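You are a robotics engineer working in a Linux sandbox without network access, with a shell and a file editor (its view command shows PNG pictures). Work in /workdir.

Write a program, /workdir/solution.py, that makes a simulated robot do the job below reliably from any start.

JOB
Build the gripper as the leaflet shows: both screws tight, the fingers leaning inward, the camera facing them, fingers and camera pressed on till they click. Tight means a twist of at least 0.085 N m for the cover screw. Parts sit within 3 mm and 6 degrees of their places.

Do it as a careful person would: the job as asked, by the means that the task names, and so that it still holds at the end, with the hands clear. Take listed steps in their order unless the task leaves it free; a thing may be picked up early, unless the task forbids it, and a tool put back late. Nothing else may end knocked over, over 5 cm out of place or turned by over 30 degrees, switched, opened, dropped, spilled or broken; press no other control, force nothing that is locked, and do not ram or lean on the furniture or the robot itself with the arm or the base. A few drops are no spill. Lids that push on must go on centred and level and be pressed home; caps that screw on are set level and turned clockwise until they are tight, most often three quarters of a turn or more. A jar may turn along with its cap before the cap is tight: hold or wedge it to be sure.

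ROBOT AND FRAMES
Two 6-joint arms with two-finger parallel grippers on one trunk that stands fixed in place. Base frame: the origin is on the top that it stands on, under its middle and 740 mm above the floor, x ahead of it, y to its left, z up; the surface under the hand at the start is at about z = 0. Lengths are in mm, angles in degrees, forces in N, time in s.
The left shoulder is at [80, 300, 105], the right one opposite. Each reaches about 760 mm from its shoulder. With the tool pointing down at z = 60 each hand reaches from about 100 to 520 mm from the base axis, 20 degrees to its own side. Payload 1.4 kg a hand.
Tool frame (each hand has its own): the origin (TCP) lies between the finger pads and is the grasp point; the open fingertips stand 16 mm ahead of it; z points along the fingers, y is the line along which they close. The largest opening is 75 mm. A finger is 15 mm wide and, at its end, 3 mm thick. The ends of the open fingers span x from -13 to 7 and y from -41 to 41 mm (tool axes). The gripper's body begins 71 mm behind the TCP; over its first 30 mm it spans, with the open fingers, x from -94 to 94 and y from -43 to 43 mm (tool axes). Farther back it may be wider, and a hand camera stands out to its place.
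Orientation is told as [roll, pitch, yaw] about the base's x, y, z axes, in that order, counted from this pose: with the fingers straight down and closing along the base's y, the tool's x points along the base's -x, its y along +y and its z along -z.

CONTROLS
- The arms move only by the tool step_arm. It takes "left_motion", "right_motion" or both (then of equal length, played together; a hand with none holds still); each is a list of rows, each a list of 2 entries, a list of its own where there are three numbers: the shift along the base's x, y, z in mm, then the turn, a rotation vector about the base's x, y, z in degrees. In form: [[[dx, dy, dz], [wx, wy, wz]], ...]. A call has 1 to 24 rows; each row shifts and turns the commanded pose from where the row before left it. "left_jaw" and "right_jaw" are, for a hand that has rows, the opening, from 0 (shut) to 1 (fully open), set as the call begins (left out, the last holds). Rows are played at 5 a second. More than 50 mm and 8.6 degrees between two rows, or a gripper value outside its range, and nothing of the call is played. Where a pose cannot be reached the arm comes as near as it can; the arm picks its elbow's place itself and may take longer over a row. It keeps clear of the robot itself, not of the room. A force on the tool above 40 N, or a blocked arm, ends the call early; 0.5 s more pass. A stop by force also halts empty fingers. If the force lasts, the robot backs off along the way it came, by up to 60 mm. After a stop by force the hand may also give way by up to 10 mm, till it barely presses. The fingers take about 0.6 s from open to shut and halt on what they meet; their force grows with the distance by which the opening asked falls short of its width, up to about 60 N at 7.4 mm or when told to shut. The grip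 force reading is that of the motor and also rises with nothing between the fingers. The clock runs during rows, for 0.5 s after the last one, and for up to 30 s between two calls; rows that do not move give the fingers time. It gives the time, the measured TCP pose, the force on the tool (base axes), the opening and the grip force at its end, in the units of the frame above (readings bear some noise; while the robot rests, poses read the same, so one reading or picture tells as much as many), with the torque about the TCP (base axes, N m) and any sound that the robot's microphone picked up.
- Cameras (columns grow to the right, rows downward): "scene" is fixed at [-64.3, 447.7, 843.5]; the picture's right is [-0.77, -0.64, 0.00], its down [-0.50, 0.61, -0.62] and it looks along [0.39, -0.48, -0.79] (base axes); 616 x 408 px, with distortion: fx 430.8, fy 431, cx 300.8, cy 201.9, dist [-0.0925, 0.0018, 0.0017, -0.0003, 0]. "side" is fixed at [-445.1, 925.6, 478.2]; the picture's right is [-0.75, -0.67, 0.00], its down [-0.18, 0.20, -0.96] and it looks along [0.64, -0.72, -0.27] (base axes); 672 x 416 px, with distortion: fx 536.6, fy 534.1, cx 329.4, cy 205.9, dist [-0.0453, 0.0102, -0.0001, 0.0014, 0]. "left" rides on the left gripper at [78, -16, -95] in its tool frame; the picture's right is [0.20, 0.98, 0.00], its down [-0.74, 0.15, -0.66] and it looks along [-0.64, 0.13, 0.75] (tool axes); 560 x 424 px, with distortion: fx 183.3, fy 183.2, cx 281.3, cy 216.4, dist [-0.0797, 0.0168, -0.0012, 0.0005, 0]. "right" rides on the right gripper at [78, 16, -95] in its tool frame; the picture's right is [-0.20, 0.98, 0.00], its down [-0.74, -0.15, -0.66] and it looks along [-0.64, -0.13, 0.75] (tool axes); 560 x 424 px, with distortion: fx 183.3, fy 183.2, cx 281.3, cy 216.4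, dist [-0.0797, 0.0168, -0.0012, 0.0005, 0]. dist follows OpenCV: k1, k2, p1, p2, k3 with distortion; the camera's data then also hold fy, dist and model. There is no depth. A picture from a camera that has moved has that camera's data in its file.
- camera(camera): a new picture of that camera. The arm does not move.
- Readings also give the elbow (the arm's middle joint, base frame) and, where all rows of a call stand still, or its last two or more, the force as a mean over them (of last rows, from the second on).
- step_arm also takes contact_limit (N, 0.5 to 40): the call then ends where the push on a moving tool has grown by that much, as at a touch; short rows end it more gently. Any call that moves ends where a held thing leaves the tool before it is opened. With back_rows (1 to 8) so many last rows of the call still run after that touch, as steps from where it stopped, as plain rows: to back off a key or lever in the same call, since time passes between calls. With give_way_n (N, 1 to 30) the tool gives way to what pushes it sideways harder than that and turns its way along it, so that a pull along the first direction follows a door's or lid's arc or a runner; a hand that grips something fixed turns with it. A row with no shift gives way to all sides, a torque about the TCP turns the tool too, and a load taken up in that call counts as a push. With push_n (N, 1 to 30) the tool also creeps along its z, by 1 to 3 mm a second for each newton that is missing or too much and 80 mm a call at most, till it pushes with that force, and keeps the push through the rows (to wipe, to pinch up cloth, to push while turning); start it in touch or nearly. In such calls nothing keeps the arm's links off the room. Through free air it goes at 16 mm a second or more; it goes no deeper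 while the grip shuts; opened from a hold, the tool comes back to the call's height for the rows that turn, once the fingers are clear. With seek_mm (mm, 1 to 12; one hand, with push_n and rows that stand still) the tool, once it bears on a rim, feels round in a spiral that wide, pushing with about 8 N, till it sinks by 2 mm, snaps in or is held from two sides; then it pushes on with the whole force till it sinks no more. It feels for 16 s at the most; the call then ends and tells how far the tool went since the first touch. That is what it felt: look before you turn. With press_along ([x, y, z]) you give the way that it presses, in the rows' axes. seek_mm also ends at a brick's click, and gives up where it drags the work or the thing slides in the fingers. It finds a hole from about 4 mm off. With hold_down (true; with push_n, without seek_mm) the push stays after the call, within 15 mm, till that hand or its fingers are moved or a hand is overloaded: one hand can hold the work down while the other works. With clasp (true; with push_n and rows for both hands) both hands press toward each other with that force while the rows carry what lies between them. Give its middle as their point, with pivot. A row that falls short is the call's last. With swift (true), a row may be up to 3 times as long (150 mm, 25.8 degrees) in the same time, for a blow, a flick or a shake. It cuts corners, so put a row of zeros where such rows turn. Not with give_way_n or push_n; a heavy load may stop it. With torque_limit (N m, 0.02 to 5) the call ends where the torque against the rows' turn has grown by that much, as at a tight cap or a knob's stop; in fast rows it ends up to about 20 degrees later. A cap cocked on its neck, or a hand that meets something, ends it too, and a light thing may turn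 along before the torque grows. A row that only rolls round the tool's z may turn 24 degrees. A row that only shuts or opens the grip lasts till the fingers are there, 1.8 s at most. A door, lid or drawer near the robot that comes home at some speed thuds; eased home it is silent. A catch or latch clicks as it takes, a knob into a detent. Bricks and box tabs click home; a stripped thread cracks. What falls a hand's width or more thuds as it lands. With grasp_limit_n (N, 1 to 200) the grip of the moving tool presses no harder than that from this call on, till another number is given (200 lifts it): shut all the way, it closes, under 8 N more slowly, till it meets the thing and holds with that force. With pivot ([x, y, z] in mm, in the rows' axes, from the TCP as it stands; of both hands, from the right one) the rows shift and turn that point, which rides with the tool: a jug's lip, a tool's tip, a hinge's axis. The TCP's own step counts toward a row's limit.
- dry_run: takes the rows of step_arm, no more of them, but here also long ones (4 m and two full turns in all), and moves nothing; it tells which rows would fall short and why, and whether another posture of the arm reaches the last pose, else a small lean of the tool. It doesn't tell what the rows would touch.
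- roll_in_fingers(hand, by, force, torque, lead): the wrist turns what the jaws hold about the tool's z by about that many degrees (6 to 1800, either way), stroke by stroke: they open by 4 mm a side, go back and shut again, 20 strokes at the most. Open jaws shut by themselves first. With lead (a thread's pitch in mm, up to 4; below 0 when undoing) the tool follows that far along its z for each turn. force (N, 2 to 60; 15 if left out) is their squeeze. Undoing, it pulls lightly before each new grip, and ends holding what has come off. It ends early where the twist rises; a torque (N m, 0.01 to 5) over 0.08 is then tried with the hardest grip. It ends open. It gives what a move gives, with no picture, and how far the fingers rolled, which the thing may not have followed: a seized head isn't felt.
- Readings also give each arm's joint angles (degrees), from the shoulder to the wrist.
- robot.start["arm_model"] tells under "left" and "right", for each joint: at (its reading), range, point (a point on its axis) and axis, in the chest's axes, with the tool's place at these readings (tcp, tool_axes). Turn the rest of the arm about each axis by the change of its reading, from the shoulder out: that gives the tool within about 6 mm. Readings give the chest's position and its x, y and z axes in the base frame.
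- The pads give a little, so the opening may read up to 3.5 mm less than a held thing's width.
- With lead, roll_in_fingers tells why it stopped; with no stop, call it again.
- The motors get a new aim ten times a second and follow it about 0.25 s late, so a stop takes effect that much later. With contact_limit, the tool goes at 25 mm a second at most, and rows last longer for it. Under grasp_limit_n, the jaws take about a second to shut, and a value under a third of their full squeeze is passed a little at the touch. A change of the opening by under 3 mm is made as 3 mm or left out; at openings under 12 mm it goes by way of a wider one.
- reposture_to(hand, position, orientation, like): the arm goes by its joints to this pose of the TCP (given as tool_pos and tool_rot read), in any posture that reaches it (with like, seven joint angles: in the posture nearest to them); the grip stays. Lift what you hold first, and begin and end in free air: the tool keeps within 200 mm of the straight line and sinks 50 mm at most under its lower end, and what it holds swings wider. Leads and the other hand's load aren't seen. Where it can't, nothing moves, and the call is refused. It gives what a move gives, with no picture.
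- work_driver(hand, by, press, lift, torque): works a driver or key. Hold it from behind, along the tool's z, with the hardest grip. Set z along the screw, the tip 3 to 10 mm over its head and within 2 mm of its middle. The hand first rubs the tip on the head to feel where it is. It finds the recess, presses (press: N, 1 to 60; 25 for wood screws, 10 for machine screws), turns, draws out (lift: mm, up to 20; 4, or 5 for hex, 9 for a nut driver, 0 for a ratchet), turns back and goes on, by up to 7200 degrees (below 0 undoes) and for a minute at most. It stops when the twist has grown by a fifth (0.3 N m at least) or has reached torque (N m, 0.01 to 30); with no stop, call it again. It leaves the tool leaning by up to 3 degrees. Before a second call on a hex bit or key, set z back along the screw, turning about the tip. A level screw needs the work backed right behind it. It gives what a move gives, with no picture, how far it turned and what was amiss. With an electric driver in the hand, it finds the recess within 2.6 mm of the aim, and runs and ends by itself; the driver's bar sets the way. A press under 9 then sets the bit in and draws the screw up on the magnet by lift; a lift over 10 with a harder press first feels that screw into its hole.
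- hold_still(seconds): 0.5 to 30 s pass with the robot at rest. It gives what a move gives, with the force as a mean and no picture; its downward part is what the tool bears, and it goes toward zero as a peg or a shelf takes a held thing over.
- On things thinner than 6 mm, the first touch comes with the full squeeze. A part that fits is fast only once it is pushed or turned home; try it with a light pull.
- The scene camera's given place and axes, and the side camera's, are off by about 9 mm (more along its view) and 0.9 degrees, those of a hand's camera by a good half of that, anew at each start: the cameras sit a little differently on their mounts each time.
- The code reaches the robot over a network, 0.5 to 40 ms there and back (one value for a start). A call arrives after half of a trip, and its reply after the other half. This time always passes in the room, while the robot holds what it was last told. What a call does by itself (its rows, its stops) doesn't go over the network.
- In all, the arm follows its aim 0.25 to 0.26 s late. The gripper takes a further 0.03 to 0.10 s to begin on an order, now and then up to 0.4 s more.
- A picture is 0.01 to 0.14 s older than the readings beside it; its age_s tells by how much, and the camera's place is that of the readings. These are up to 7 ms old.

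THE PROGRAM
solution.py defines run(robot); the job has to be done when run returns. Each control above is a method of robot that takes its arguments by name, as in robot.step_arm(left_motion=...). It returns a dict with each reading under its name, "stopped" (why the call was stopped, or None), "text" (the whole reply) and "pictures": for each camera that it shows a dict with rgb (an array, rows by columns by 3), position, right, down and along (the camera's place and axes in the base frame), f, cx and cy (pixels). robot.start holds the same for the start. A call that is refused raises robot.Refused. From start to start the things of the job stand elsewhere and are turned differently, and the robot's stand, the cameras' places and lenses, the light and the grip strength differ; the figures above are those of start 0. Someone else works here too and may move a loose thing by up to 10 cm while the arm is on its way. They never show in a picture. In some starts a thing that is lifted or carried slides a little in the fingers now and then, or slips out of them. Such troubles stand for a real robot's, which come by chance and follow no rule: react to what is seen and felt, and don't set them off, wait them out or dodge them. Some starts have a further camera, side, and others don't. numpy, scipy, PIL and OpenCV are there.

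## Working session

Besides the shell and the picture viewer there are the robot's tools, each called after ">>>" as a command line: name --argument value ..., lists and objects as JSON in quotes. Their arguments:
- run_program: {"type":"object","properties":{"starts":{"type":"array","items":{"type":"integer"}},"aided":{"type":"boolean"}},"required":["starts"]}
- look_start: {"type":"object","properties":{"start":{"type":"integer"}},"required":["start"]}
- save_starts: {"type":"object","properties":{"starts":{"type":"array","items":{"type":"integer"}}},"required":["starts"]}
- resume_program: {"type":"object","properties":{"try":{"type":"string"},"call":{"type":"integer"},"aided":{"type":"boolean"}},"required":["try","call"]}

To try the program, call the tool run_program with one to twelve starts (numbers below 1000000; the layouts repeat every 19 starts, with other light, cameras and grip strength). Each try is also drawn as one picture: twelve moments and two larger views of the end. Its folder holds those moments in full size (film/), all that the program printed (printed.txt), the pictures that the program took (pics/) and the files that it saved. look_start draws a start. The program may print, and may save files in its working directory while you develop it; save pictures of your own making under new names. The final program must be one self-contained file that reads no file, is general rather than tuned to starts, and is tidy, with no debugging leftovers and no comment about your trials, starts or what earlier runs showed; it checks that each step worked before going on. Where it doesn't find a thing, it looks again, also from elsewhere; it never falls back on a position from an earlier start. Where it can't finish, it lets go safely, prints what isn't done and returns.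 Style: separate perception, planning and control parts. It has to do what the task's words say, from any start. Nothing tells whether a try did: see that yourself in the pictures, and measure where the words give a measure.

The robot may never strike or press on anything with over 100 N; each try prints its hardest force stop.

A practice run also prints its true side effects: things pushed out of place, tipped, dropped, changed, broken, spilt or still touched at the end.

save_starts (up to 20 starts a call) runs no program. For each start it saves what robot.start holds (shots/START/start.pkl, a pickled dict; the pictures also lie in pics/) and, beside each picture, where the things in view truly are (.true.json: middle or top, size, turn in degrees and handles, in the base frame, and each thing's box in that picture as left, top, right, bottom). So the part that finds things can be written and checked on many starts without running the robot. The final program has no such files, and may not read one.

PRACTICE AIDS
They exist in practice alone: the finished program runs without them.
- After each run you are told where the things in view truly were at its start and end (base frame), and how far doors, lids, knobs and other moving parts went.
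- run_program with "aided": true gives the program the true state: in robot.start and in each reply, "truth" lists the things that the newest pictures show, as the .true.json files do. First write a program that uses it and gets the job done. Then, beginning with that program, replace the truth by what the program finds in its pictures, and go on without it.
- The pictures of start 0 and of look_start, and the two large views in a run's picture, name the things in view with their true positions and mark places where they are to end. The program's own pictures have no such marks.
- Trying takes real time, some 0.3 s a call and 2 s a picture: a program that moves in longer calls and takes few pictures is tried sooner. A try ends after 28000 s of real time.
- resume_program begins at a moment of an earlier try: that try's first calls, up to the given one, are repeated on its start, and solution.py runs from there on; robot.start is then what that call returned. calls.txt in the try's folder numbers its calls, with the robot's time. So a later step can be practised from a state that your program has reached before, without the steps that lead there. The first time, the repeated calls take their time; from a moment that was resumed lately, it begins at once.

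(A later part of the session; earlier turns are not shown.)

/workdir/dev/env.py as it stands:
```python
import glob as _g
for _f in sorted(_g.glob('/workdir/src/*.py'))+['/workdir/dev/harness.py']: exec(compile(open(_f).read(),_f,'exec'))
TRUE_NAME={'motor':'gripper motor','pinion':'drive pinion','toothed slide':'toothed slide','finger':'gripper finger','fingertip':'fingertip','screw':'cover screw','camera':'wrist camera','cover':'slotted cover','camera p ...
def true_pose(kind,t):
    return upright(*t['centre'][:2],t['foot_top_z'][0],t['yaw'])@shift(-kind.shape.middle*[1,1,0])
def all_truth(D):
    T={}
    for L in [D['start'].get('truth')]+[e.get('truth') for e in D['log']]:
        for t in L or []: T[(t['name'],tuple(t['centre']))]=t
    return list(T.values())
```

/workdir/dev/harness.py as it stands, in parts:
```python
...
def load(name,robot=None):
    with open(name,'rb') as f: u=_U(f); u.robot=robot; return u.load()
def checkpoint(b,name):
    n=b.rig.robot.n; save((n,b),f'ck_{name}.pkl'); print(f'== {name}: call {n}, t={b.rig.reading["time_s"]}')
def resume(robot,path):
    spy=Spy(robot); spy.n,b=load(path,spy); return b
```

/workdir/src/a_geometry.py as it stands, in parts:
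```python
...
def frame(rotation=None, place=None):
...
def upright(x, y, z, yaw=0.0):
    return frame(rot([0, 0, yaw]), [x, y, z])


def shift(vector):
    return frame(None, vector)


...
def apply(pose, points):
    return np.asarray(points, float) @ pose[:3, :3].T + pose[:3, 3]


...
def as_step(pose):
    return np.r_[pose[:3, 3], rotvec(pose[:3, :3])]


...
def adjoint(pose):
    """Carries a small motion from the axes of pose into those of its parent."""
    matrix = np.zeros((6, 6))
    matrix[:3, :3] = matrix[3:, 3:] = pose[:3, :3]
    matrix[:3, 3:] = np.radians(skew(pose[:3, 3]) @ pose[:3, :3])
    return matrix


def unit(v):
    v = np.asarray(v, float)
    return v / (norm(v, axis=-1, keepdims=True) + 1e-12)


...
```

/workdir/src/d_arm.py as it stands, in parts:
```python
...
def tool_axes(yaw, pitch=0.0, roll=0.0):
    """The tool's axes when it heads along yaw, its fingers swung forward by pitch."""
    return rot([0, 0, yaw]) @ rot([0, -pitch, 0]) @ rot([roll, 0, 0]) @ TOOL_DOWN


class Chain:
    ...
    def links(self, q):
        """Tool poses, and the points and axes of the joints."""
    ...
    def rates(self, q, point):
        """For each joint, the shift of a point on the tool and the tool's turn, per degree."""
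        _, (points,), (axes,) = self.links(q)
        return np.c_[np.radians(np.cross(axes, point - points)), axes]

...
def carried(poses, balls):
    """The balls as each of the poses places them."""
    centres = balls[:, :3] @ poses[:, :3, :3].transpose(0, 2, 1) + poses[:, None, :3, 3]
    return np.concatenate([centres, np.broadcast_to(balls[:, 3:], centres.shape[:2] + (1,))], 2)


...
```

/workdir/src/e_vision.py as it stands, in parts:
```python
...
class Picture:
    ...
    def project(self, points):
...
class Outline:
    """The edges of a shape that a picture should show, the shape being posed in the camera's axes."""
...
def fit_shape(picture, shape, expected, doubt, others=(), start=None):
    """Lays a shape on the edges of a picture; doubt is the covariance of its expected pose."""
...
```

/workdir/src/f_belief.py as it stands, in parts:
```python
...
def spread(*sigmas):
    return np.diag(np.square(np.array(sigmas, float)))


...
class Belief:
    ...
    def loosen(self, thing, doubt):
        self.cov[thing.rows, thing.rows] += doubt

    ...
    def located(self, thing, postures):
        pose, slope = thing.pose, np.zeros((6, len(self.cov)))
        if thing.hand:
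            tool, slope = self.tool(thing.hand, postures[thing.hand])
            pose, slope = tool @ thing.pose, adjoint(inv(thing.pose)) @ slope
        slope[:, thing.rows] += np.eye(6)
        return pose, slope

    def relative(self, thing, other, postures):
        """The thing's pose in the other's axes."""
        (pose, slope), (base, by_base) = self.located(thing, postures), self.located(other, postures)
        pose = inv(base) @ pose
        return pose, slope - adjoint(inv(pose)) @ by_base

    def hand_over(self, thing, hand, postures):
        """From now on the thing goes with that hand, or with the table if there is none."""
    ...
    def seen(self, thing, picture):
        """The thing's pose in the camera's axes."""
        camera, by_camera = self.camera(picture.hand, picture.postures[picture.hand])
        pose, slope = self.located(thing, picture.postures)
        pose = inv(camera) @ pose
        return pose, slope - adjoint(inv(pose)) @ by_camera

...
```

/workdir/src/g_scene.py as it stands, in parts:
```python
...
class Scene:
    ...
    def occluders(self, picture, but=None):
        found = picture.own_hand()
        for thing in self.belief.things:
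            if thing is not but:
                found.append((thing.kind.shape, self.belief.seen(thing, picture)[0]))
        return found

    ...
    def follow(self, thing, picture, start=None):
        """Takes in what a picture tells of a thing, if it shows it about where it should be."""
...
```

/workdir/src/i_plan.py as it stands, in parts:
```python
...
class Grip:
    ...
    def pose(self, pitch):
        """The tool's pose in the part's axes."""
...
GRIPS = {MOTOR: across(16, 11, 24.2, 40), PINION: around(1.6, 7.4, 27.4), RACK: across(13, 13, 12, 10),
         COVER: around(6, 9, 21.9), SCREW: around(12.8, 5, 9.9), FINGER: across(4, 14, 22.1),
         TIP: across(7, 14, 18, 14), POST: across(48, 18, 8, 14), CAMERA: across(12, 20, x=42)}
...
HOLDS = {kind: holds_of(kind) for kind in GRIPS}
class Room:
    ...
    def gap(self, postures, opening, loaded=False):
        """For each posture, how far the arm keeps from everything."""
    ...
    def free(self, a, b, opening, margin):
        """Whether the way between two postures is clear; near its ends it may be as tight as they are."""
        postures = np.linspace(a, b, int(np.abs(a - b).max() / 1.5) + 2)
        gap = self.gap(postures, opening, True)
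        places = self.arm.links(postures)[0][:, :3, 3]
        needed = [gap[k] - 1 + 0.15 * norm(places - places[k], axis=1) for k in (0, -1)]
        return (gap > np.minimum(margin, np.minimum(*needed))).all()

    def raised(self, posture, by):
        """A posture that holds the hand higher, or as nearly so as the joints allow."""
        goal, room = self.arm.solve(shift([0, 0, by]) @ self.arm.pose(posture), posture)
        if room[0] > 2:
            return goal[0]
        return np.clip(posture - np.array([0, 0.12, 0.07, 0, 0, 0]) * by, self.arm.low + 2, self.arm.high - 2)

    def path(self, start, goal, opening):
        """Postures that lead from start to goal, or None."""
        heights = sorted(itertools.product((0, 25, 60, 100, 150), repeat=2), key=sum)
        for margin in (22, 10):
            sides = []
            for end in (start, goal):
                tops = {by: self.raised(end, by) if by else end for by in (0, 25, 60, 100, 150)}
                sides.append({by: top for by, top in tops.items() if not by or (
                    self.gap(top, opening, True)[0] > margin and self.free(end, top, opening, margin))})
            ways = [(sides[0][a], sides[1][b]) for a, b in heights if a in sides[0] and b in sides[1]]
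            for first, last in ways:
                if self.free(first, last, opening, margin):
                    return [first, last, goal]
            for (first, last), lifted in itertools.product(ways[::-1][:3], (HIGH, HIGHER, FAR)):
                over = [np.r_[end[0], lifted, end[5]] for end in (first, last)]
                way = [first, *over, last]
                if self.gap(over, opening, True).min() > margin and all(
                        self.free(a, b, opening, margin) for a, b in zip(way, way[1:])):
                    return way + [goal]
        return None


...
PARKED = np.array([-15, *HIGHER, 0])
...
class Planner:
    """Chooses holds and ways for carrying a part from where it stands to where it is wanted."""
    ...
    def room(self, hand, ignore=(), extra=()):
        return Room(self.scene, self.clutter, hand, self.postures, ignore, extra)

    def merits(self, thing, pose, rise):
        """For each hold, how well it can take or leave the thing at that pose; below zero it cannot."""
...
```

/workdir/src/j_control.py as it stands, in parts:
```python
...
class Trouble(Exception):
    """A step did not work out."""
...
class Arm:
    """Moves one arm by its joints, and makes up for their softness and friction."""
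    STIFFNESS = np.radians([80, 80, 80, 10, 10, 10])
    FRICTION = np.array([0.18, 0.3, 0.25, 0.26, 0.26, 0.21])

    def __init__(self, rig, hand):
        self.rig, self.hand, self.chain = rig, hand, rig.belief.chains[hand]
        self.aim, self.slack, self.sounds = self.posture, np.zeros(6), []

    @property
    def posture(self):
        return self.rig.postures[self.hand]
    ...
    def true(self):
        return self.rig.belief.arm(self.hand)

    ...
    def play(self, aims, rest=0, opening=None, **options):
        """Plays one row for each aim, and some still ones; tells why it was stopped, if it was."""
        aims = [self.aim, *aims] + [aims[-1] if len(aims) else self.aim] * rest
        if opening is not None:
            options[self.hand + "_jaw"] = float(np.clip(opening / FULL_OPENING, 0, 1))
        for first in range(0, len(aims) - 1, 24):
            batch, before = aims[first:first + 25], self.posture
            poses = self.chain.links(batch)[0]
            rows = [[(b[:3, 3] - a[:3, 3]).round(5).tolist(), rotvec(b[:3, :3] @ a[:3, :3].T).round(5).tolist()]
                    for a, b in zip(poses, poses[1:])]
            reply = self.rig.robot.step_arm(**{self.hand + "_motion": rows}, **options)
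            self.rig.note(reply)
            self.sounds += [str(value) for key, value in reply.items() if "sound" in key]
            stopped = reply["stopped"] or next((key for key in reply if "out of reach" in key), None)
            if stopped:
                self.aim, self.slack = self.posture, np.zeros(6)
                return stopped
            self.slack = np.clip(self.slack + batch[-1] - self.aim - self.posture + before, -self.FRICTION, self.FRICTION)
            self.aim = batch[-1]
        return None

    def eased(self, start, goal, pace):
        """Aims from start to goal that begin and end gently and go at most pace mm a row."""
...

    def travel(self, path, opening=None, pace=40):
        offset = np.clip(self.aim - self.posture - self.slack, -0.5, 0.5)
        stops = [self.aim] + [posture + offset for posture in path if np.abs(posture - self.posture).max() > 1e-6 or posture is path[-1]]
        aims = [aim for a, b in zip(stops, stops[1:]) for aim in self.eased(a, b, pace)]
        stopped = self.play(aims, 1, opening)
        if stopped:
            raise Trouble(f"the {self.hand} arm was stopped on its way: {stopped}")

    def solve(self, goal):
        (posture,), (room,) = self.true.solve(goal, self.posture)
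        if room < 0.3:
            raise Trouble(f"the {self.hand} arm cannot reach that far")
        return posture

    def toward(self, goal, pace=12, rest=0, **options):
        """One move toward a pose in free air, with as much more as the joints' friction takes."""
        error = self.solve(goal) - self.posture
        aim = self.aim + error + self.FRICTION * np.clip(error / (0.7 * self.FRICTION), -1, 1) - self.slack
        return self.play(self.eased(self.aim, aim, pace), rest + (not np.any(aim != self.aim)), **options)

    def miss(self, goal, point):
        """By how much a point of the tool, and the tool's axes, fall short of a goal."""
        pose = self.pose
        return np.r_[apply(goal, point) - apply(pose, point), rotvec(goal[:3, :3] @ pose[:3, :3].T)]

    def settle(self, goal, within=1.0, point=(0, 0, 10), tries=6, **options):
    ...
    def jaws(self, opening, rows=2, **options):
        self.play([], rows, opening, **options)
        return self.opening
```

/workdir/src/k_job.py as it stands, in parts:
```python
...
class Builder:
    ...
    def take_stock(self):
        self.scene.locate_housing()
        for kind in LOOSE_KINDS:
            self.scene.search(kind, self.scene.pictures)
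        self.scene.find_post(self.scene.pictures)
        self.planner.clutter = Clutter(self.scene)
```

```bash
cd /workdir; cat >> src/k_job.py <<'E'

    def look(self, hand, *things):
        picture = self.rig.picture(hand)
        self.last_picture = picture
        return [self.scene.follow(thing, picture) for thing in things]

    def go(self, arm, goal, opening=None):
        """Brings the hand to a pose by a clear way, the other arm standing aside."""
        for other in self.arms.values():
            if other is not arm and np.abs(other.posture - PARKED).max() > 5:
                self.reach(other, PARKED)
        (posture,), (room,) = arm.true.solve(goal)
        if room < 1:
            raise Trouble(f"the {arm.hand} arm cannot reach that far")
        self.reach(arm, posture, opening)

    def reach(self, arm, posture, opening=None):
        path = self.planner.room(arm.hand).path(arm.posture, posture, max(opening or 0, arm.opening))
        if path is None:
            raise Trouble(f"no clear way for the {arm.hand} arm")
        arm.travel(path, opening)

    def pick(self, thing, hold):
        arm, opening = self.arms[hold.hand], hold.width + Planner.SPARE

        def above(height):
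            return shift([0, 0, height]) @ thing.pose @ hold.pose

        rise = approach(thing.kind)
        self.go(arm, above(rise), opening)
        self.belief.loosen(thing, spread(2, 2, 0, 0, 0, 3))
        if not self.look(hold.hand, thing)[0]:
            raise Trouble(f"the {thing.kind.name} is not where it was")
        arm.settle(above(rise - 12), 2)
        self.look(hold.hand, thing)
        arm.settle(above(5), 1.2)
        arm.settle(above(0), 0.7)
        self.look(hold.hand, thing)
        self.belief.hand_over(thing, hold.hand, self.rig.postures)
        print("before", as_step(hold.pose @ thing.pose), arm.opening)
        arm.jaws(0, 4)
        axes = adjoint(inv(frame(thing.pose[:3, :3])))
        self.belief.loosen(thing, axes @ spread(0.3, 1, 0.3, 1, 0.7, 1.5) @ axes.T)
        print("opening", arm.opening, self.rig.reading[hold.hand + "_grip_force"])
        start = arm.pose
        arm.settle(shift([0, 0, 4]) @ start, 2)
        arm.settle(shift([0, 0, 30]) @ start, 3)
        fit, = self.look(hold.hand, thing)
        print("after", as_step(hold.pose @ thing.pose), fit and (fit.agreement, fit.score), arm.opening)
E
cat >> src/i_plan.py <<'E'


def approach(kind):
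    """From how far above its hold a part is first looked at."""
    return max(kind.shape.high[2] - GRIPS[kind][0].low + 12, 30)
E
python - <<'E'
s=open('src/i_plan.py').read()
s=s.replace('''                sides.append({by: top for by, top in tops.items() if not by or (
                    self.gap(top, opening, True)[0] > margin and self.free(end, top, opening, margin))})
''','''                sides.append({by: top for by, top in tops.items() if self.lowest(top) > floor and (
                    not by or self.gap(top, opening, True)[0] > margin and self.free(end, top, opening, margin))})
''').replace('''        for margin in (22, 10):
''','''        near = np.abs(goal - start).max() < 12
        for margin, floor in ((22, 0 if near else 70), (10, 0)):
''').replace('''    def raised(self''','''    def lowest(self, posture):
        balls = carried(self.arm.links(posture)[0], np.vstack([JAW_BALLS] + self.load))
        return (balls[..., 2] - balls[..., 3]).min()

    def raised(self''')
open('src/i_plan.py','w').write(s)
E
cat >> dev/harness.py <<'E'
def overlay(b,picture,things,centre=None,half=45,size=450,draw=True):
    "zoomed crop with believed outlines"
    B=b.belief; B.aim(picture)
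    c=apply(B.seen(things[0],picture)[0],things[0].kind.shape.middle) if centre is None else apply(picture.view,centre)
    uv=picture.project(c); r=half*picture.focal[0]/c[2]; k=size/(2*r)
    M=np.array([[k,0,size/2-k*uv[0]],[0,k,size/2-k*uv[1]]])
    im=cv2.warpAffine((255*(picture.rgb/255)**.7).astype(np.uint8),M,(size,size),flags=cv2.INTER_CUBIC)
    for i,t in enumerate(things if draw else []):
        o=Outline(picture,t.kind.shape,B.seen(t,picture)[0],b.scene.occluders(picture,t))
        for p in o.pixel@M[:,:2].T+M[:,2]: cv2.circle(im,tuple(np.round(p*8).astype(int)),6,[(255,0,0),(0,255,0),(255,255,0),(255,0,255)][i%4],-1,cv2.LINE_AA,3)
    return im
def sheet(ims,cols,out='/tmp/a.png'):
    h=max(i.shape[0] for i in ims); w=max(i.shape[1] for i in ims); W=np.zeros((-(-len(ims)//cols)*h,cols*w,3),np.uint8)
    for k,i in enumerate(ims): W[k//cols*h:k//cols*h+i.shape[0],k%cols*w:k%cols*w+i.shape[1]]=i
    cv2.imwrite(out,W[...,::-1])
def sd(b,thing,other):
    p,s=b.belief.relative(thing,other,b.rig.postures); return np.sqrt(np.diag(s@b.belief.cov@s.T))
E
cat > solution.py <<'E'
import sys; sys.path.insert(0,'/workdir/dev')
from env import *
def run(robot):
    b=resume(robot,'/workdir/runs/010_start0/ck_survey.pkl'); b.take_stock(); checkpoint(b,'stock')
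    H=b.scene.all(HOUSING)[0]; m=b.scene.all(MOTOR)[0]; seat=upright(0,0,25); ims=[]
    t=time.time(); M=np.minimum(b.planner.merits(m,m.pose,approach(MOTOR)),b.planner.merits(m,H.pose@shift([0,0,40]),30))*[h.liking for h in HOLDS[MOTOR]]
    print(M.reshape(2,4,-1),time.time()-t); hold=HOLDS[MOTOR][M.argmax()]; h=hold.hand; arm=b.arms[h]
    b.pick(m,hold); ims.append(overlay(b,b.last_picture,[m]))
    goal=lambda z: H.pose@shift([0,0,z])@inv(m.pose)
    b.go(arm,goal(75))
    for z in (62,55,55):
        ok=arm.settle(goal(z),.7); pre=as_step(b.belief.relative(m,H,b.rig.postures)[0])
        f=b.look(h,H,m); print(ok,pre,as_step(b.belief.relative(m,H,b.rig.postures)[0]),sd(b,m,H),[x and round(x.agreement,2) for x in f])
    ims.append(overlay(b,b.last_picture,[m,H],half=60)); sheet(ims,2,'ov.png')
    checkpoint(b,'hover')
    for k in range(12):
        arm.toward(goal(55+k%2)); print(arm.miss(goal(55+k%2),m.pose[:3,3]))
E
```

```text
(no output)
```

>>> resume_program --try "010_start0" --call 48

```text
start 0: the program ran to its end; ended at 140 s after 36 calls; force stops 0; side effects: grip motor is still touched; picture: runs/011_start0/film.png
truly, at the start (base frame, mm): gripper motor middle [380.0, 358.0, 19.0], turned -7.0 degrees; drive pinion middle [140.0, 89.0, 5.0], turned -9.0 degrees; toothed slide middle [242.0, 30.0, 14.0], turned -165.0 degrees; toothed slide middle [410.0, 124.0, 14.0], turned -12.0 degrees; slotted cover middle [281.0, 237.0, 8.0], turned 162.0 degrees; fingertip middle [450.0, 7.0, 12.0], turned -83.0 degrees; fingertip middle [496.0, -232.0, 12.0], turned 116.0 degrees; camera post middle [389.0, -215.0, 47.0], turned -98.0 degrees; cover screw middle [368.0, -25.0, 17.0], turned -172.0 degrees; cover screw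 middle [327.0, -348.0, 9.0], turned 89.0 degrees; gripper finger middle [407.0, 221.0, 30.0], turned 158.0 degrees; gripper finger middle [252.0, -217.0, 30.0], turned 128.0 degrees; wrist camera middle [122.0, -187.0, 17.0], turned -36.0 degrees; t-handle hex key middle [382.0, -260.0, 57.0], turned -98.0 degrees; tool holder middle [391.0, -200.0, 13.0], turned -98.0 degrees; parts bin middle [605.0, 370.0, 63.0], turned -90.0 degrees
truly, at the end (base frame, mm): gripper motor middle [328.0, 21.0, 78.0], turned -91.0 degrees; drive pinion middle [140.0, 89.0, 5.0], turned -9.0 degrees; toothed slide middle [242.0, 30.0, 14.0], turned -165.0 degrees; toothed slide middle [410.0, 124.0, 14.0], turned -12.0 degrees; slotted cover middle [281.0, 237.0, 8.0], turned 162.0 degrees; fingertip middle [450.0, 7.0, 12.0], turned -83.0 degrees; fingertip middle [496.0, -232.0, 12.0], turned 116.0 degrees; camera post middle [389.0, -215.0, 47.0], turned -98.0 degrees; cover screw middle [327.0, -348.0, 9.0], turned 89.0 degrees; gripper finger middle [407.0, 221.0, 30.0], turned 158.0 degrees; gripper finger middle [252.0, -217.0, 30.0], turned 128.0 degrees; wrist camera middle [122.0, -187.0, 17.0], turned -36.0 degrees; t-handle hex key middle [382.0, -260.0, 57.0], turned -98.0 degrees; tool holder middle [391.0, -200.0, 13.0], turned -98.0 degrees; leaflet middle [619.0, 20.0, 133.0], turned -90.0 degrees; filament spool middle [615.0, -450.0, 31.0], turned -71.0 degrees
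== stock: call 48, t=86.5
[[[-0.6  -0.72 -0.85  0.97  0.9   0.78  0.68]
  [-0.6  -0.72 -0.85 -0.97 -0.9  -0.78 -0.68]
  [-0.6  -0.72  0.85  0.97  0.9   0.78 -0.68]
  [-0.6  -0.72 -0.85 -0.97 -0.9  -0.78 -0.68]]

 [[-0.6  -0.72 -0.85 -0.97 -0.9  -0.78 -0.68]
  [-0.6  -0.72 -0.85 -0.97 -0.9  -0.78 -0.68]
  [-0.6  -0.72 -0.85 -0.97 -0.9  -0.78 -0.68]
  [-0.6  -0.72 -0.85 -0.97 -0.9  -0.78 -0.68]]] 0.11870217323303223
before [-0.09  1.6   0.77  0.14 -0.14  0.31] 33.1
opening 23.2 60.3
after [0.66 1.   0.58 1.07 0.87 0.9 ] (np.float64(0.7706510307314858), np.float64(0.8561811675629188)) 23.2
True [ 0.57 -0.31 61.49 -0.06  0.01 -0.16] [-1.32 -0.56 60.31 -0.23  0.15 -0.18] [0.22 0.15 0.22 0.26 0.18 0.41] [np.float64(0.9), np.float64(0.67)]
True [-0.14  0.11 54.68 -0.13  0.05 -0.06] [-0.18  0.19 55.32 -0.03 -0.04 -0.22] [0.2  0.13 0.18 0.22 0.15 0.34] [np.float64(0.89), np.float64(0.7)]
True [-0.12  0.18 55.42 -0.03 -0.14 -0.22] [-0.24  0.13 55.47 -0.01 -0.13 -0.32] [0.18 0.12 0.16 0.2  0.13 0.3 ] [np.float64(0.89), np.float64(0.71)]
== hover: call 72, t=131.2
[ 0.6  -0.1   1.02  0.01 -0.17 -0.24]
[-0.25 -0.55  0.74 -0.08  0.12 -0.29]
[-0.33  0.1  -0.26  0.03  0.11  0.  ]
[-0.02 -0.46 -0.06 -0.07  0.11  0.01]
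[-0.3  -0.18 -0.77  0.22 -0.09 -0.16]
[ 0.08 -0.07 -0.26 -0.08  0.12  0.01]
[-0.2   0.79 -0.44  0.03  0.21 -0.01]
[-0.33 -0.67  0.02  0.22 -0.19 -0.14]
[-0.54  0.79 -0.73  0.03  0.31  0.07]
[-0.11 -0.74 -1.49  0.12 -0.19 -0.14]
[-1.33 -0.59 -0.45  0.03  0.31 -0.13]
[ 1.67  1.21 -1.97  0.12 -0.19  0.26]
```

View /workdir/runs/011_start0/ov.png

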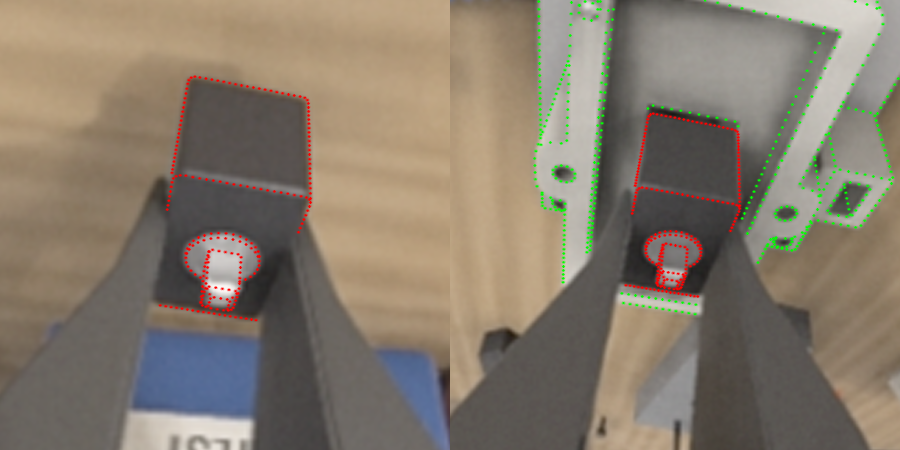

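```bash
cd /workdir/dev; python - <<'E'
from env import *
from scipy.optimize import least_squares
n,b=load('../runs/011_start0/ck_hover.pkl'); print(b.scene.all(HOUSING)[0].pose[:3,3])
K=b.belief.chains['left']
L=pickle.load(open('../runs/008_start0/fine.pkl','rb'))
R=[e for e in L if e[0]=='rand']
c=np.array([e[2] for e in R]); r=np.array([e[3] for e in R])
need=c[1:]-r[:-1]; lag=(c-r)[1:]; res=[]
for j in range(6):
    o=least_squares(lambda p:p[0]+p[1]*np.tanh((need[:,j]-p[0])/p[2])-lag[:,j],[0,.2,.3]); res.append(o.fun); print(j,o.x,o.fun.std(),np.corrcoef(o.fun[1:],o.fun[:-1])[0,1])
res=np.array(res).T; print(np.corrcoef(res.T))
J=K.rates(r[0],K.pose(r[0])[:3,3]); e=res@J; print(e.std(0))
big=np.abs(np.diff(c,axis=0))[:,:3].max(1)
for lo,hi in((0,.15),(.15,.4),(.4,3)): k=(big>lo)&(big<hi); print(k.sum(),e[k].std(0))
E
```

```text
[329.92  19.42   0.05]
0 [0.03 0.21 0.41] 0.10841404615344492 0.021931652814976735
1 [-0.21  0.39  0.46] 0.12522893712242752 -0.0739618424382568
2 [0.18 0.41 0.73] 0.18996401523040632 0.19340972645487328
3 [-0.    0.28  0.62] 0.18966338161745022 0.12323879521229222
4 [-0.05  0.29  0.47] 0.12121159413431666 -0.06580929120239369
5 [0.03 0.23 0.53] 0.12565714497942782 -0.023695042884712615
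[[ 1.    0.02 -0.05  0.12  0.43  0.4 ]
 [ 0.02  1.   -0.66  0.49  0.03 -0.08]
 [-0.05 -0.66  1.   -0.66 -0.13 -0.02]
 [ 0.12  0.49 -0.66  1.    0.22  0.15]
 [ 0.43  0.03 -0.13  0.22  1.    0.35]
 [ 0.4  -0.08 -0.02  0.15  0.35  1.  ]]
[0.68 0.63 0.66 0.15 0.15 0.13]
18 [0.57 0.41 0.5  0.15 0.13 0.14]
55 [0.65 0.64 0.57 0.12 0.14 0.13]
76 [0.7  0.66 0.74 0.17 0.15 0.12]
```

```bash
cd /workdir; python - <<'E'
s=open('src/j_control.py').read()
s=s.replace("FRICTION = np.array([0.18, 0.3, 0.25, 0.26, 0.26, 0.21])","FRICTION = np.array([0.2, 0.34, 0.32, 0.27, 0.28, 0.22])")
s=s.replace("self.aim, self.slack, self.sounds = self.posture, np.zeros(6), []","self.aim, self.sounds = self.posture, []\n        self.sag, self.sag_doubt = np.zeros(6), 0.1")
s=s.replace("batch, before = aims[first:first + 25], self.posture","batch = aims[first:first + 25]")
s=s.replace("""                self.aim, self.slack = self.posture, np.zeros(6)
""","""                self.aim, self.sag_doubt = self.posture, 0.3
""")
s=s.replace("""            self.slack = np.clip(self.slack + batch[-1] - self.aim - self.posture + before, -self.FRICTION, self.FRICTION)
""","")
a=s.index("    def travel(");b=s.index("    def solve(")
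s=s[:a]+'''    def drag(self, lead):
        """How far friction keeps the joints behind an aim that led them by so much."""
        return self.FRICTION * np.tanh(lead / 0.5)

    def learn_sag(self, before):
        """Notes where the joints hang in free air, after a move from that posture."""
        self.sag_doubt += 0.001 + (0.02 * norm(self.posture - before)) ** 2
        gain = self.sag_doubt / (self.sag_doubt + 0.025)
        self.sag = self.sag + gain * (self.aim - self.posture - self.drag(self.aim - self.sag - before) - self.sag)
        self.sag_doubt *= 1 - gain

    def aim_for(self, posture, start):
        """The aim that brings the joints from start to that posture in free air."""
        lead = posture - start
        for _ in range(4):
            lead = posture - start + self.drag(lead)
        return start + self.sag + lead

    def travel(self, path, opening=None, pace=40):
        stops = [self.posture]
        for posture in path:
            if np.abs(posture - stops[-1]).max() > 1e-3:
                stops.append(posture)
        ends = [self.aim] + [self.aim_for(b, a) for a, b in zip(stops, stops[1:])]
        stopped = self.play([aim for a, b in zip(ends, ends[1:]) for aim in self.eased(a, b, pace)], 1, opening)
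        if stopped:
            raise Trouble(f"the {self.hand} arm was stopped on its way: {stopped}")
        self.learn_sag(stops[max(len(stops) - 2, 0)])

'''+s[b:]
a=s.index("    def toward(");b=s.index("    def miss(")
s=s[:a]+'''    def toward(self, goal, pace=12, rest=0, **options):
        """One move toward a pose in free air."""
        before = self.posture
        aims = self.eased(self.aim, self.aim_for(self.solve(goal), before), pace)
        stopped = self.play(aims, max(rest, not aims), **options)
        if not stopped:
            self.learn_sag(before)
        return stopped

'''+s[b:]
open('src/j_control.py','w').write(s)
E
cat > solution.py <<'E'
import sys; sys.path.insert(0,'/workdir/dev')
from env import *
def run(robot):
    b=resume(robot,'/workdir/runs/011_start0/ck_hover.pkl')
    H=b.scene.all(HOUSING)[0]; m=b.scene.all(MOTOR)[0]; h='left'; arm=b.arms[h]
    for a in b.arms.values(): a.sag=np.zeros(6); a.sag_doubt=.1
    goal=lambda z,dx=0,dy=0,tilt=(0,0,0): H.pose@frame(rot(tilt),[dx,dy,z])@inv(m.pose)
    rel=lambda: as_step(b.belief.relative(m,H,b.rig.postures)[0])
    E=[]
    for k in range(14):
        arm.toward(goal(56)); E.append(arm.miss(goal(56),m.pose[:3,3]))
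    print(np.array(E)[:,:3].T)
    def line(poses,**k):
        q=arm.true.solve(poses,arm.posture)[0]; ref=arm.aim_for(q[-1],arm.posture)-q[-1]
        return arm.play(list(q+ref),1,**k)
    rng=np.random.default_rng(0)
    for mode in 'adb':
      for k in range(6):
        arm.settle(goal(58),2); arm.settle(goal(54.5),.6,m.pose[:3,3]); b.look(h,H,m); pre=rel()
        if k==0: print([(t['centre'],t['yaw']) for t in b.rig.robot.truth if 'motor' in t['name']],b.belief.located(m,b.rig.postures)[0][:3,3])
        if mode=='a': line([goal(z) for z in np.linspace(54,46,6)])
        if mode=='d': line([goal(z,r*np.cos(a),r*np.sin(a)) for z,a,r in zip(np.linspace(53,46,23),np.arange(23)*1.1,np.sin(np.linspace(.3,np.pi,23))*2.5)])
        if mode=='b':
            tilt=(4,-2.5,0) # lowest corner: -y, -x
            arm.settle(goal(56,2,1.8,tilt),.7,m.pose[:3,3])
            line([goal(z,2,1.8,tilt) for z in np.linspace(55,49,4)]); print('   ',rel())
            line([goal(49,2-5*t,1.8-4.8*t,tilt) for t in np.linspace(0,1,5)]); print('   ',rel())
            line([goal(49-3*t,-3+t,-3+t,np.multiply(tilt,1-t)) for t in np.linspace(0,1,6)])
        print(mode,pre[:3],'->',rel(),arm.force)
        line([goal(z) for z in (52,56,58)])
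E
```

```text
(no output)
```

>>> resume_program --try "011_start0" --call 72 --aided true

```text
start 0: the program ran to its end; ended at 317 s after 182 calls; force stops 0; side effects: grip motor is still touched; picture: runs/012_start0/film.png
truly, at the start (base frame, mm): gripper motor middle [380.0, 358.0, 19.0], turned -7.0 degrees; drive pinion middle [140.0, 89.0, 5.0], turned -9.0 degrees; toothed slide middle [242.0, 30.0, 14.0], turned -165.0 degrees; toothed slide middle [410.0, 124.0, 14.0], turned -12.0 degrees; slotted cover middle [281.0, 237.0, 8.0], turned 162.0 degrees; fingertip middle [450.0, 7.0, 12.0], turned -83.0 degrees; fingertip middle [496.0, -232.0, 12.0], turned 116.0 degrees; camera post middle [389.0, -215.0, 47.0], turned -98.0 degrees; cover screw middle [368.0, -25.0, 17.0], turned -172.0 degrees; cover screw middle [327.0, -348.0, 9.0], turned 89.0 degrees; gripper finger middle [407.0, 221.0, 30.0], turned 158.0 degrees; gripper finger middle [252.0, -217.0, 30.0], turned 128.0 degrees; wrist camera middle [122.0, -187.0, 17.0], turned -36.0 degrees; t-handle hex key middle [382.0, -260.0, 57.0], turned -98.0 degrees; tool holder middle [391.0, -200.0, 13.0], turned -98.0 degrees; parts bin middle [605.0, 370.0, 63.0], turned -90.0 degrees
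truly, at the end (base frame, mm): gripper motor middle [329.0, 21.0, 78.0], turned -91.0 degrees; drive pinion middle [140.0, 89.0, 5.0], turned -9.0 degrees; toothed slide middle [242.0, 30.0, 14.0], turned -165.0 degrees; toothed slide middle [410.0, 124.0, 14.0], turned -12.0 degrees; slotted cover middle [281.0, 237.0, 8.0], turned 162.0 degrees; fingertip middle [450.0, 7.0, 12.0], turned -83.0 degrees; camera post middle [389.0, -215.0, 47.0], turned -98.0 degrees; cover screw middle [327.0, -348.0, 9.0], turned 89.0 degrees; gripper finger middle [407.0, 221.0, 30.0], turned 158.0 degrees; gripper finger middle [252.0, -217.0, 30.0], turned 128.0 degrees; wrist camera middle [122.0, -187.0, 17.0], turned -36.0 degrees; t-handle hex key middle [382.0, -260.0, 57.0], turned -98.0 degrees; tool holder middle [391.0, -200.0, 13.0], turned -98.0 degrees; leaflet middle [619.0, 20.0, 133.0], turned -90.0 degrees; filament spool middle [615.0, -450.0, 31.0], turned -71.0 degrees; parts bin middle [605.0, 370.0, 63.0], turned -90.0 degrees
[[-0.59 -0.28 -0.85  0.85 -0.47  0.08  0.8  -0.72  0.32  0.32  0.11  0.6   0.6  -0.22]
 [-1.48  0.64  0.33 -0.3  -1.01  0.42  0.09  0.23 -0.03 -0.26 -0.42 -0.32 -0.32  0.39]
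 [ 0.21 -1.17 -1.15  1.39  0.71  0.04  0.31  0.54  0.52  1.03  1.42  1.22  1.22 -0.15]]
[([329.0, 22.0, 74.0], -90.0)] [329.09  19.23  54.57]
a [ 0.2  -0.84 54.51] -> [ 0.96  1.44 46.97  0.26 -0.17  0.09] [-0.6 -0.1 -0.4]
a [ 0.23 -0.51 54.74] -> [ 1.11  1.15 46.68  0.25 -0.27  0.02] [-0.2 -0.6  0.2]
a [-0.09 -0.75 53.87] -> [ 1.47  0.61 45.71  0.24 -0.27 -0.12] [-0.5 -0.3 -0.1]
a [-0.56  0.19 54.78] -> [-0.3   0.02 50.36  0.1  -0.08  0.  ] [1.  0.  2.4]
a [-0.45  0.35 54.11] -> [ 2.2   0.84 46.41  0.4  -0.48 -0.  ] [ 0.5  0.1 -0.7]
a [ 0.04 -0.1  54.03] -> [-0.34  0.05 50.64 -0.04 -0.01 -0.  ] [ 1.  -1.3  4.9]
[([329.0, 22.0, 74.0], -90.0)] [329.96  19.38  54.3 ]
d [ 0.03  0.02 54.25] -> [-0.34  0.04 51.01  0.18 -0.25  0.05] [ 0.  -0.5  3.9]
d [ 0.03  0.33 54.73] -> [-0.37  0.65 50.99  0.46 -0.44  0.13] [ 0. -1.  3.]
d [-0.52  0.17 55.01] -> [ 1.41  1.68 49.04  0.29 -0.67 -0.09] [-0.3 -1.  -0.2]
d [ 0.25  0.04 55.15] -> [-0.17  0.37 50.88  0.38 -0.24  0.09] [ 0.4 -0.3  1.4]
d [-0.43  0.21 54.8 ] -> [ 1.44  0.74 45.75  0.19 -0.29 -0.09] [ 0.7 -1.9  0.1]
d [-0.28  0.21 55.43] -> [ 0.81  1.2  47.01  0.1  -0.27 -0.03] [ 1.1 -0.2 -1.2]
[([329.0, 22.0, 75.0], -90.0)] [329.56  19.02  54.93]
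    [ 2.75  2.47 51.21  4.3  -2.89 -0.05]
    [ 2.33  1.8  50.64  5.01 -4.04 -0.  ]
b [ 0.38 -0.39 54.87] -> [ 1.48  0.84 46.54  0.8  -0.85  0.11] [-0.9  0.2 -1.3]
    [ 2.83  0.95 49.8   3.84 -2.47 -0.12]
    [ 2.68  0.26 49.53  4.67 -3.42 -0.07]
b [ 0.03 -0.57 53.93] -> [ 1.38  0.95 46.4   0.79 -0.96  0.07] [-0.8  0.3 -0.7]
    [ 2.89  2.13 50.71  4.02 -2.79  0.01]
    [ 2.71  0.32 49.23  4.94 -3.54 -0.13]
b [ 0.23 -0.34 53.55] -> [ 1.68  0.7  46.71  0.89 -0.87 -0.04] [-0.8  0.7 -1.1]
    [ 2.73  2.31 51.06  4.06 -2.71 -0.15]
    [ 3.08  0.17 50.18  4.76 -3.85 -0.22]
b [ 0.68  0.51 54.86] -> [ 1.55  0.85 47.08  0.72 -0.68 -0.45] [-1.   0.1 -0.7]
    [ 2.77  2.33 51.18  4.03 -2.78 -0.11]
    [ 1.2   1.56 52.62  4.94 -3.83 -0.04]
b [-0.09 -0.24 54.44] -> [ 1.41  0.1  49.51  0.6  -0.94 -0.13] [-1.  -0.2 -0.7]
    [ 2.11  1.64 47.57  4.   -2.65  0.06]
    [ 2.    0.84 50.11  4.73 -3.49 -0.02]
b [-1.48  0.97 53.92] -> [ 0.89  1.65 47.64  1.24 -1.04 -0.11] [-0.9  0.3 -0.5]
```

```bash
cd /workdir; cat > solution.py <<'E'
import sys; sys.path.insert(0,'/workdir/dev')
from env import *
def run(robot):
    b=resume(robot,'/workdir/runs/011_start0/ck_hover.pkl')
    H=b.scene.all(HOUSING)[0]; m=b.scene.all(MOTOR)[0]; h='left'; arm=b.arms[h]; o=b.arms['right']
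    for a in b.arms.values(): a.sag=np.zeros(6); a.sag_doubt=.1
    goal=lambda z,dx=0,dy=0,tilt=(0,0,0): H.pose@frame(rot(tilt),[dx,dy,z])@inv(m.pose)
    rel=lambda: as_step(b.belief.relative(m,H,b.rig.postures)[0])
    def line(poses,**k):
        q=arm.true.solve(poses,arm.posture)[0]; ref=arm.aim_for(q[-1],arm.posture)-q[-1]
        return arm.play(list(q+ref),2,**k)
    # observer
    rng=np.random.default_rng(0); P=apply(H.pose,[0,0,60]); room=b.planner.room('right'); Ts=[]
    for i in range(3000):
        R=tool_axes(rng.uniform(-70,160),rng.uniform(-20,50),rng.uniform(-30,30)); d=unit([rng.uniform(-1,1),rng.uniform(-.8,-.15),1]); D=rng.uniform(110,230)
        Ts.append(frame(R,P-R@apply(b.belief.mounts['right'],d*D)))
    Ts=np.array(Ts); q,rm=o.true.solve(Ts); ok=np.flatnonzero(rm>4); ok=ok[room.gap(q[ok],10)>20]
    eye=(Ts@b.belief.mounts['right'])[ok,:3,3]-P; mine=unit((arm.pose@b.belief.mounts[h])[:3,3]-P)
    sc=norm(np.cross(unit(eye),mine),axis=1)/norm(eye,axis=1)*(unit(eye)[:,2]>.55); k=ok[sc.argmax()]; print(len(ok),eye[sc.argmax()],mine)
    b.reach(o,q[k]); b.log=[]
    def snap(tag):
        arm.play([],2); ps=[b.rig.picture(x) for x in HANDS]; b.log.append((tag,ps,b.rig.robot.truth,arm.force)); print(tag,rel(),arm.force,[(t['centre'],t['yaw']) for t in b.rig.robot.truth if 'motor' in t['name']])
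    for k in range(3):
        arm.settle(goal(58),2); arm.settle(goal(54.5),.6,m.pose[:3,3]); snap('hover')
        line([goal(z,-1,-1) for z in np.linspace(54,46,6)]); snap('blocked')
        line([goal(z) for z in (52,56,58)]); arm.settle(goal(54.5,1.3,.9),.6,m.pose[:3,3])
        line([goal(z,1.3,.9) for z in np.linspace(54,44,8)]); snap('in')
        if k<2: line([goal(z,1.3,.9) for z in (48,52,56,58)])
    checkpoint(b,'obs')
E
```

```text
(no output)
```

>>> resume_program --try "011_start0" --call 72 --aided true

```text
start 0: the program crashed; ended at 131 s after 0 calls; force stops 0; side effects: grip motor is still touched; grip motor does not stay where it was left; picture: runs/013_start0/film.png
truly, at the start (base frame, mm): gripper motor middle [380.0, 358.0, 19.0], turned -7.0 degrees; drive pinion middle [140.0, 89.0, 5.0], turned -9.0 degrees; toothed slide middle [242.0, 30.0, 14.0], turned -165.0 degrees; toothed slide middle [410.0, 124.0, 14.0], turned -12.0 degrees; slotted cover middle [281.0, 237.0, 8.0], turned 162.0 degrees; fingertip middle [450.0, 7.0, 12.0], turned -83.0 degrees; fingertip middle [496.0, -232.0, 12.0], turned 116.0 degrees; camera post middle [389.0, -215.0, 47.0], turned -98.0 degrees; cover screw middle [368.0, -25.0, 17.0], turned -172.0 degrees; cover screw middle [327.0, -348.0, 9.0], turned 89.0 degrees; gripper finger middle [407.0, 221.0, 30.0], turned 158.0 degrees; gripper finger middle [252.0, -217.0, 30.0], turned 128.0 degrees; wrist camera middle [122.0, -187.0, 17.0], turned -36.0 degrees; t-handle hex key middle [382.0, -260.0, 57.0], turned -98.0 degrees; tool holder middle [391.0, -200.0, 13.0], turned -98.0 degrees; parts bin middle [605.0, 370.0, 63.0], turned -90.0 degrees
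truly, at the end (base frame, mm): gripper motor middle [330.0, 22.0, 75.0], turned -91.0 degrees; drive pinion middle [140.0, 89.0, 5.0], turned -9.0 degrees; toothed slide middle [242.0, 30.0, 14.0], turned -165.0 degrees; toothed slide middle [410.0, 124.0, 14.0], turned -12.0 degrees; slotted cover middle [281.0, 237.0, 8.0], turned 162.0 degrees; fingertip middle [450.0, 7.0, 12.0], turned -83.0 degrees; camera post middle [389.0, -215.0, 47.0], turned -98.0 degrees; cover screw middle [327.0, -348.0, 9.0], turned 89.0 degrees; gripper finger middle [407.0, 221.0, 30.0], turned 158.0 degrees; gripper finger middle [252.0, -217.0, 30.0], turned 128.0 degrees; wrist camera middle [122.0, -187.0, 17.0], turned -36.0 degrees; t-handle hex key middle [382.0, -260.0, 57.0], turned -98.0 degrees; tool holder middle [391.0, -200.0, 13.0], turned -98.0 degrees; leaflet middle [619.0, 20.0, 133.0], turned -90.0 degrees; filament spool middle [615.0, -450.0, 31.0], turned -71.0 degrees; parts bin middle [605.0, 370.0, 63.0], turned -90.0 degrees
29 [-127.78  -22.08  119.01] [-0.09  0.7   0.71]
Traceback (most recent call last):
  File "solution.py", line 20, in run
    b.reach(o,q[k]); b.log=[]
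    ~~~~~~~^^^^^^^^
  File "/workdir/src/k_job.py", line 57, in reach
    raise Trouble(f"no clear way for the {arm.hand} arm")
env.Trouble: no clear way for the right arm
```

```bash
cd /workdir; python - <<'E'
s=open('solution.py').read()
s=s.replace("k=ok[sc.argmax()]; print(len(ok),eye[sc.argmax()],mine)","i=next(i for i in np.argsort(-sc) if room.path(o.posture,q[ok[i]],10)); k=ok[i]; print(len(ok),eye[i],mine,q[k])")
open('solution.py','w').write(s)
E
```

```text
(no output)
```

>>> resume_program --try "011_start0" --call 72 --aided true

```text
start 0: the program ran to its end; ended at 181 s after 57 calls; force stops 0; side effects: grip motor is still touched; picture: runs/014_start0/film.png
truly, at the start (base frame, mm): gripper motor middle [380.0, 358.0, 19.0], turned -7.0 degrees; drive pinion middle [140.0, 89.0, 5.0], turned -9.0 degrees; toothed slide middle [242.0, 30.0, 14.0], turned -165.0 degrees; toothed slide middle [410.0, 124.0, 14.0], turned -12.0 degrees; slotted cover middle [281.0, 237.0, 8.0], turned 162.0 degrees; fingertip middle [450.0, 7.0, 12.0], turned -83.0 degrees; fingertip middle [496.0, -232.0, 12.0], turned 116.0 degrees; camera post middle [389.0, -215.0, 47.0], turned -98.0 degrees; cover screw middle [368.0, -25.0, 17.0], turned -172.0 degrees; cover screw middle [327.0, -348.0, 9.0], turned 89.0 degrees; gripper finger middle [407.0, 221.0, 30.0], turned 158.0 degrees; gripper finger middle [252.0, -217.0, 30.0], turned 128.0 degrees; wrist camera middle [122.0, -187.0, 17.0], turned -36.0 degrees; t-handle hex key middle [382.0, -260.0, 57.0], turned -98.0 degrees; tool holder middle [391.0, -200.0, 13.0], turned -98.0 degrees; parts bin middle [605.0, 370.0, 63.0], turned -90.0 degrees
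truly, at the end (base frame, mm): gripper motor middle [330.0, 20.0, 65.0], turned -90.0 degrees; drive pinion middle [140.0, 89.0, 5.0], turned -9.0 degrees; toothed slide middle [242.0, 30.0, 14.0], turned -165.0 degrees; toothed slide middle [410.0, 124.0, 14.0], turned -12.0 degrees; slotted cover middle [281.0, 237.0, 8.0], turned 162.0 degrees; fingertip middle [450.0, 7.0, 12.0], turned -83.0 degrees; fingertip middle [496.0, -232.0, 12.0], turned 116.0 degrees; camera post middle [389.0, -215.0, 47.0], turned -98.0 degrees; cover screw middle [327.0, -348.0, 9.0], turned 89.0 degrees; gripper finger middle [407.0, 221.0, 30.0], turned 158.0 degrees; gripper finger middle [252.0, -217.0, 30.0], turned 128.0 degrees; wrist camera middle [122.0, -187.0, 17.0], turned -36.0 degrees; tool holder middle [391.0, -200.0, 13.0], turned -98.0 degrees; t-handle hex key middle [382.0, -260.0, 57.0], turned -98.0 degrees; leaflet middle [619.0, 20.0, 133.0], turned -90.0 degrees; filament spool middle [615.0, -450.0, 31.0], turned -71.0 degrees
29 [ -83.52 -131.78  132.88] [-0.09  0.7   0.71] [ 19.55   7.61 108.37  58.91  73.05  40.23]
hover [-0.37  0.4  55.19 -0.09 -0.03 -0.04] [-0.77  0.8  -1.02] [([330.0, 22.0, 75.0], -90.0)]
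blocked [-1.21 -0.72 51.43 -0.16  0.06  0.13] [ 1.72 -1.33  4.04] [([328.0, 23.0, 71.0], -90.0)]
in [ 1.46  0.97 43.4   0.05 -0.17  0.07] [ 0.28 -0.21 -0.05] [([330.0, 21.0, 63.0], -90.0)]
hover [ 0.1  -0.17 54.66  0.07  0.22 -0.05] [-0.12  0.62 -0.83] [([329.0, 22.0, 74.0], -90.0)]
blocked [-0.47 -0.25 51.24  0.06 -0.19  0.15] [ 1.64 -1.74  3.56] [([328.0, 22.0, 71.0], -90.0)]
in [ 2.01  1.28 44.05 -0.03 -0.09  0.02] [ 0.28  0.03 -0.15] [([330.0, 20.0, 64.0], -90.0)]
hover [ 0.06 -0.05 53.98 -0.13  0.01 -0.  ] [-0.3   0.18 -1.16] [([329.0, 21.0, 73.0], -90.0)]
blocked [-0.13 -1.05 51.43  0.16 -0.3  -0.04] [ 1.7  -1.6   3.33] [([328.0, 22.0, 71.0], -90.0)]
in [ 1.87  1.07 45.35  0.07 -0.09  0.03] [ 0.23  0.07 -0.29] [([330.0, 20.0, 65.0], -90.0)]
== obs: call 129, t=181.4
```

```bash
cd /workdir/dev; cat > t6.py <<'E'
from env import *
n,b=load('../runs/014_start0/ck_obs.pkl'); B=b.belief; S=b.scene
H=S.all(HOUSING)[0]; m=S.all(MOTOR)[0]; ims=[]
for tag,ps,tr,F in b.log:
    out=[]
    for p in ps:
        B.aim(p); fs=[]
        for t in (H,m):
            e=B.seen(t,p)[0]; f=fit_shape(p,t.kind.shape,e,spread(2,2,2,1,1,1),S.occluders(p,t)); f=f and fit_shape(p,t.kind.shape,f.pose,spread(1,1,1,.6,.6,.6),S.occluders(p,t)); fs.append(f)
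        if not all(fs): print(tag,p.hand,'none'); continue
        rel=inv(fs[0].pose)@fs[1].pose
        print(tag,p.hand,'rel',as_step(rel),'H-exp',as_step(inv(B.seen(H,p)[0])@fs[0].pose),'m-exp',as_step(inv(B.seen(m,p)[0])@fs[1].pose),[round(float(f.agreement),2) for f in fs])
        if len(ims)<6: ims.append(overlay(b,p,[m,H],half=40,size=400))
sheet(ims[::2]+ims[1::2],3)
E
python t6.py
```

```text
hover left rel [ 0.2   0.49 54.91  0.85 -0.08 -0.08] H-exp [-0.08  0.34  0.31 -0.07  0.02 -0.  ] m-exp [-0.01  0.47 -0.06  0.81  0.03 -0.  ] [0.9, 0.73]
hover right rel [ 0.22  0.15 52.36  3.57  0.47 -0.  ] H-exp [-1.96  1.75  1.16 -0.19 -0.06  0.03] m-exp [-1.96  1.63 -1.75  3.42  0.5   0.11] [0.85, 0.38]
blocked left rel [ 1.17 -1.09 49.76 -0.26 -0.74  0.21] H-exp [ 0.19  0.35  0.22 -0.08  0.01  0.  ] m-exp [ 2.16  0.05 -1.51 -0.21 -0.73  0.12] [0.9, 0.79]
blocked right rel [ 1.79 -1.3  47.89 -0.42 -0.34  0.08] H-exp [-1.99  1.82  1.13 -0.17 -0.06  0.02] m-exp [ 0.54  1.39 -2.45 -0.47 -0.41  0.01] [0.82, 0.24]
in left rel [ 4.43  1.26 41.24  0.53 -1.22  0.89] H-exp [ 0.27  0.17  0.15 -0.1   0.   -0.09] m-exp [ 2.94  0.59 -2.07  0.36 -1.02  0.76] [0.92, 0.79]
in right rel [-0.24  0.54 44.   -0.25 -2.63 -0.54] H-exp [-1.95  1.74  1.21 -0.23 -0.01  0.03] m-exp [-3.94  1.56  1.78 -0.55 -2.45 -0.54] [0.82, 0.44]
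hover left rel [-4.87 -0.22 57.69  1.35  2.1   2.18] H-exp [ 0.3  -0.03  0.26 -0.12  0.02 -0.06] m-exp [-4.83  0.14  3.26  1.14  1.91  2.19] [0.9, 0.69]
hover right rel [-2.28 -6.59 49.25  1.48  0.71 -0.61] H-exp [-1.95  1.86  1.3  -0.2   0.01  0.03] m-exp [-4.46 -4.31 -4.11  1.2   0.51 -0.51] [0.86, 0.31]
blocked left rel [ 1.93 -1.6  49.72 -0.19 -0.83  0.23] H-exp [-0.4   1.19  0.23 -0.09 -0.02  0.16] m-exp [ 1.87 -0.02 -1.32 -0.34 -0.66  0.26] [0.91, 0.77]
blocked right rel [-5.   -0.08 49.89  0.24  0.18  0.5 ] H-exp [-2.    1.86  1.4  -0.19 -0.01  0.01] m-exp [-6.63  2.26  0.05 -0.01  0.37  0.37] [0.81, 0.54]
in left rel [ 5.03  1.05 41.95  0.29 -1.02  0.82] H-exp [-0.03  0.66  0.06 -0.09 -0.04  0.07] m-exp [ 2.89  0.55 -2.05  0.23 -0.96  0.87] [0.91, 0.81]
in right rel [ 1.08  0.21 45.12  0.28 -2.79 -0.78] H-exp [-1.82  1.83  1.19 -0.21 -0.11  0.02] m-exp [-2.9   0.97  2.27  0.1  -2.81 -0.78] [0.82, 0.45]
hover left rel [-3.99 -0.56 56.52  1.21  1.85  1.56] H-exp [-0.32  0.75  0.46 -0.08 -0.03  0.13] m-exp [-4.43  0.32  2.99  1.25  1.8   1.69] [0.9, 0.67]
hover right rel [ 4.43 -0.2  49.32  0.01 -0.08 -0.64] H-exp [-2.17  1.79  1.41 -0.17 -0.01  0.05] m-exp [ 2.15  1.82 -3.25 -0.03 -0.1  -0.58] [0.84, 0.19]
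blocked left rel [ 1.7  -1.66 49.86 -0.2  -0.87  0.02] H-exp [ 0.26  0.44  0.15 -0.09 -0.08  0.04] m-exp [ 2.01 -0.09 -1.43 -0.44 -0.65  0.11] [0.91, 0.75]
blocked right rel [-5.55 -0.04 50.01  0.1  -0.12  0.53] H-exp [-2.05  1.69  1.17 -0.2  -0.09  0.05] m-exp [-7.56  2.87 -0.24 -0.25  0.09  0.63] [0.82, 0.51]
in left rel [ 4.54  1.03 43.53  0.44 -1.08  0.81] H-exp [ 0.11  0.5  -0.07 -0.09 -0.02  0.01] m-exp [ 2.76  0.52 -1.9   0.28 -1.01  0.79] [0.9, 0.78]
in right rel [-0.12  0.5  45.82  0.01 -1.87 -0.37] H-exp [-2.13  1.76  1.22 -0.23 -0.05  0.04] m-exp [-4.16  1.37  1.71 -0.29 -1.83 -0.36] [0.82, 0.39]
```

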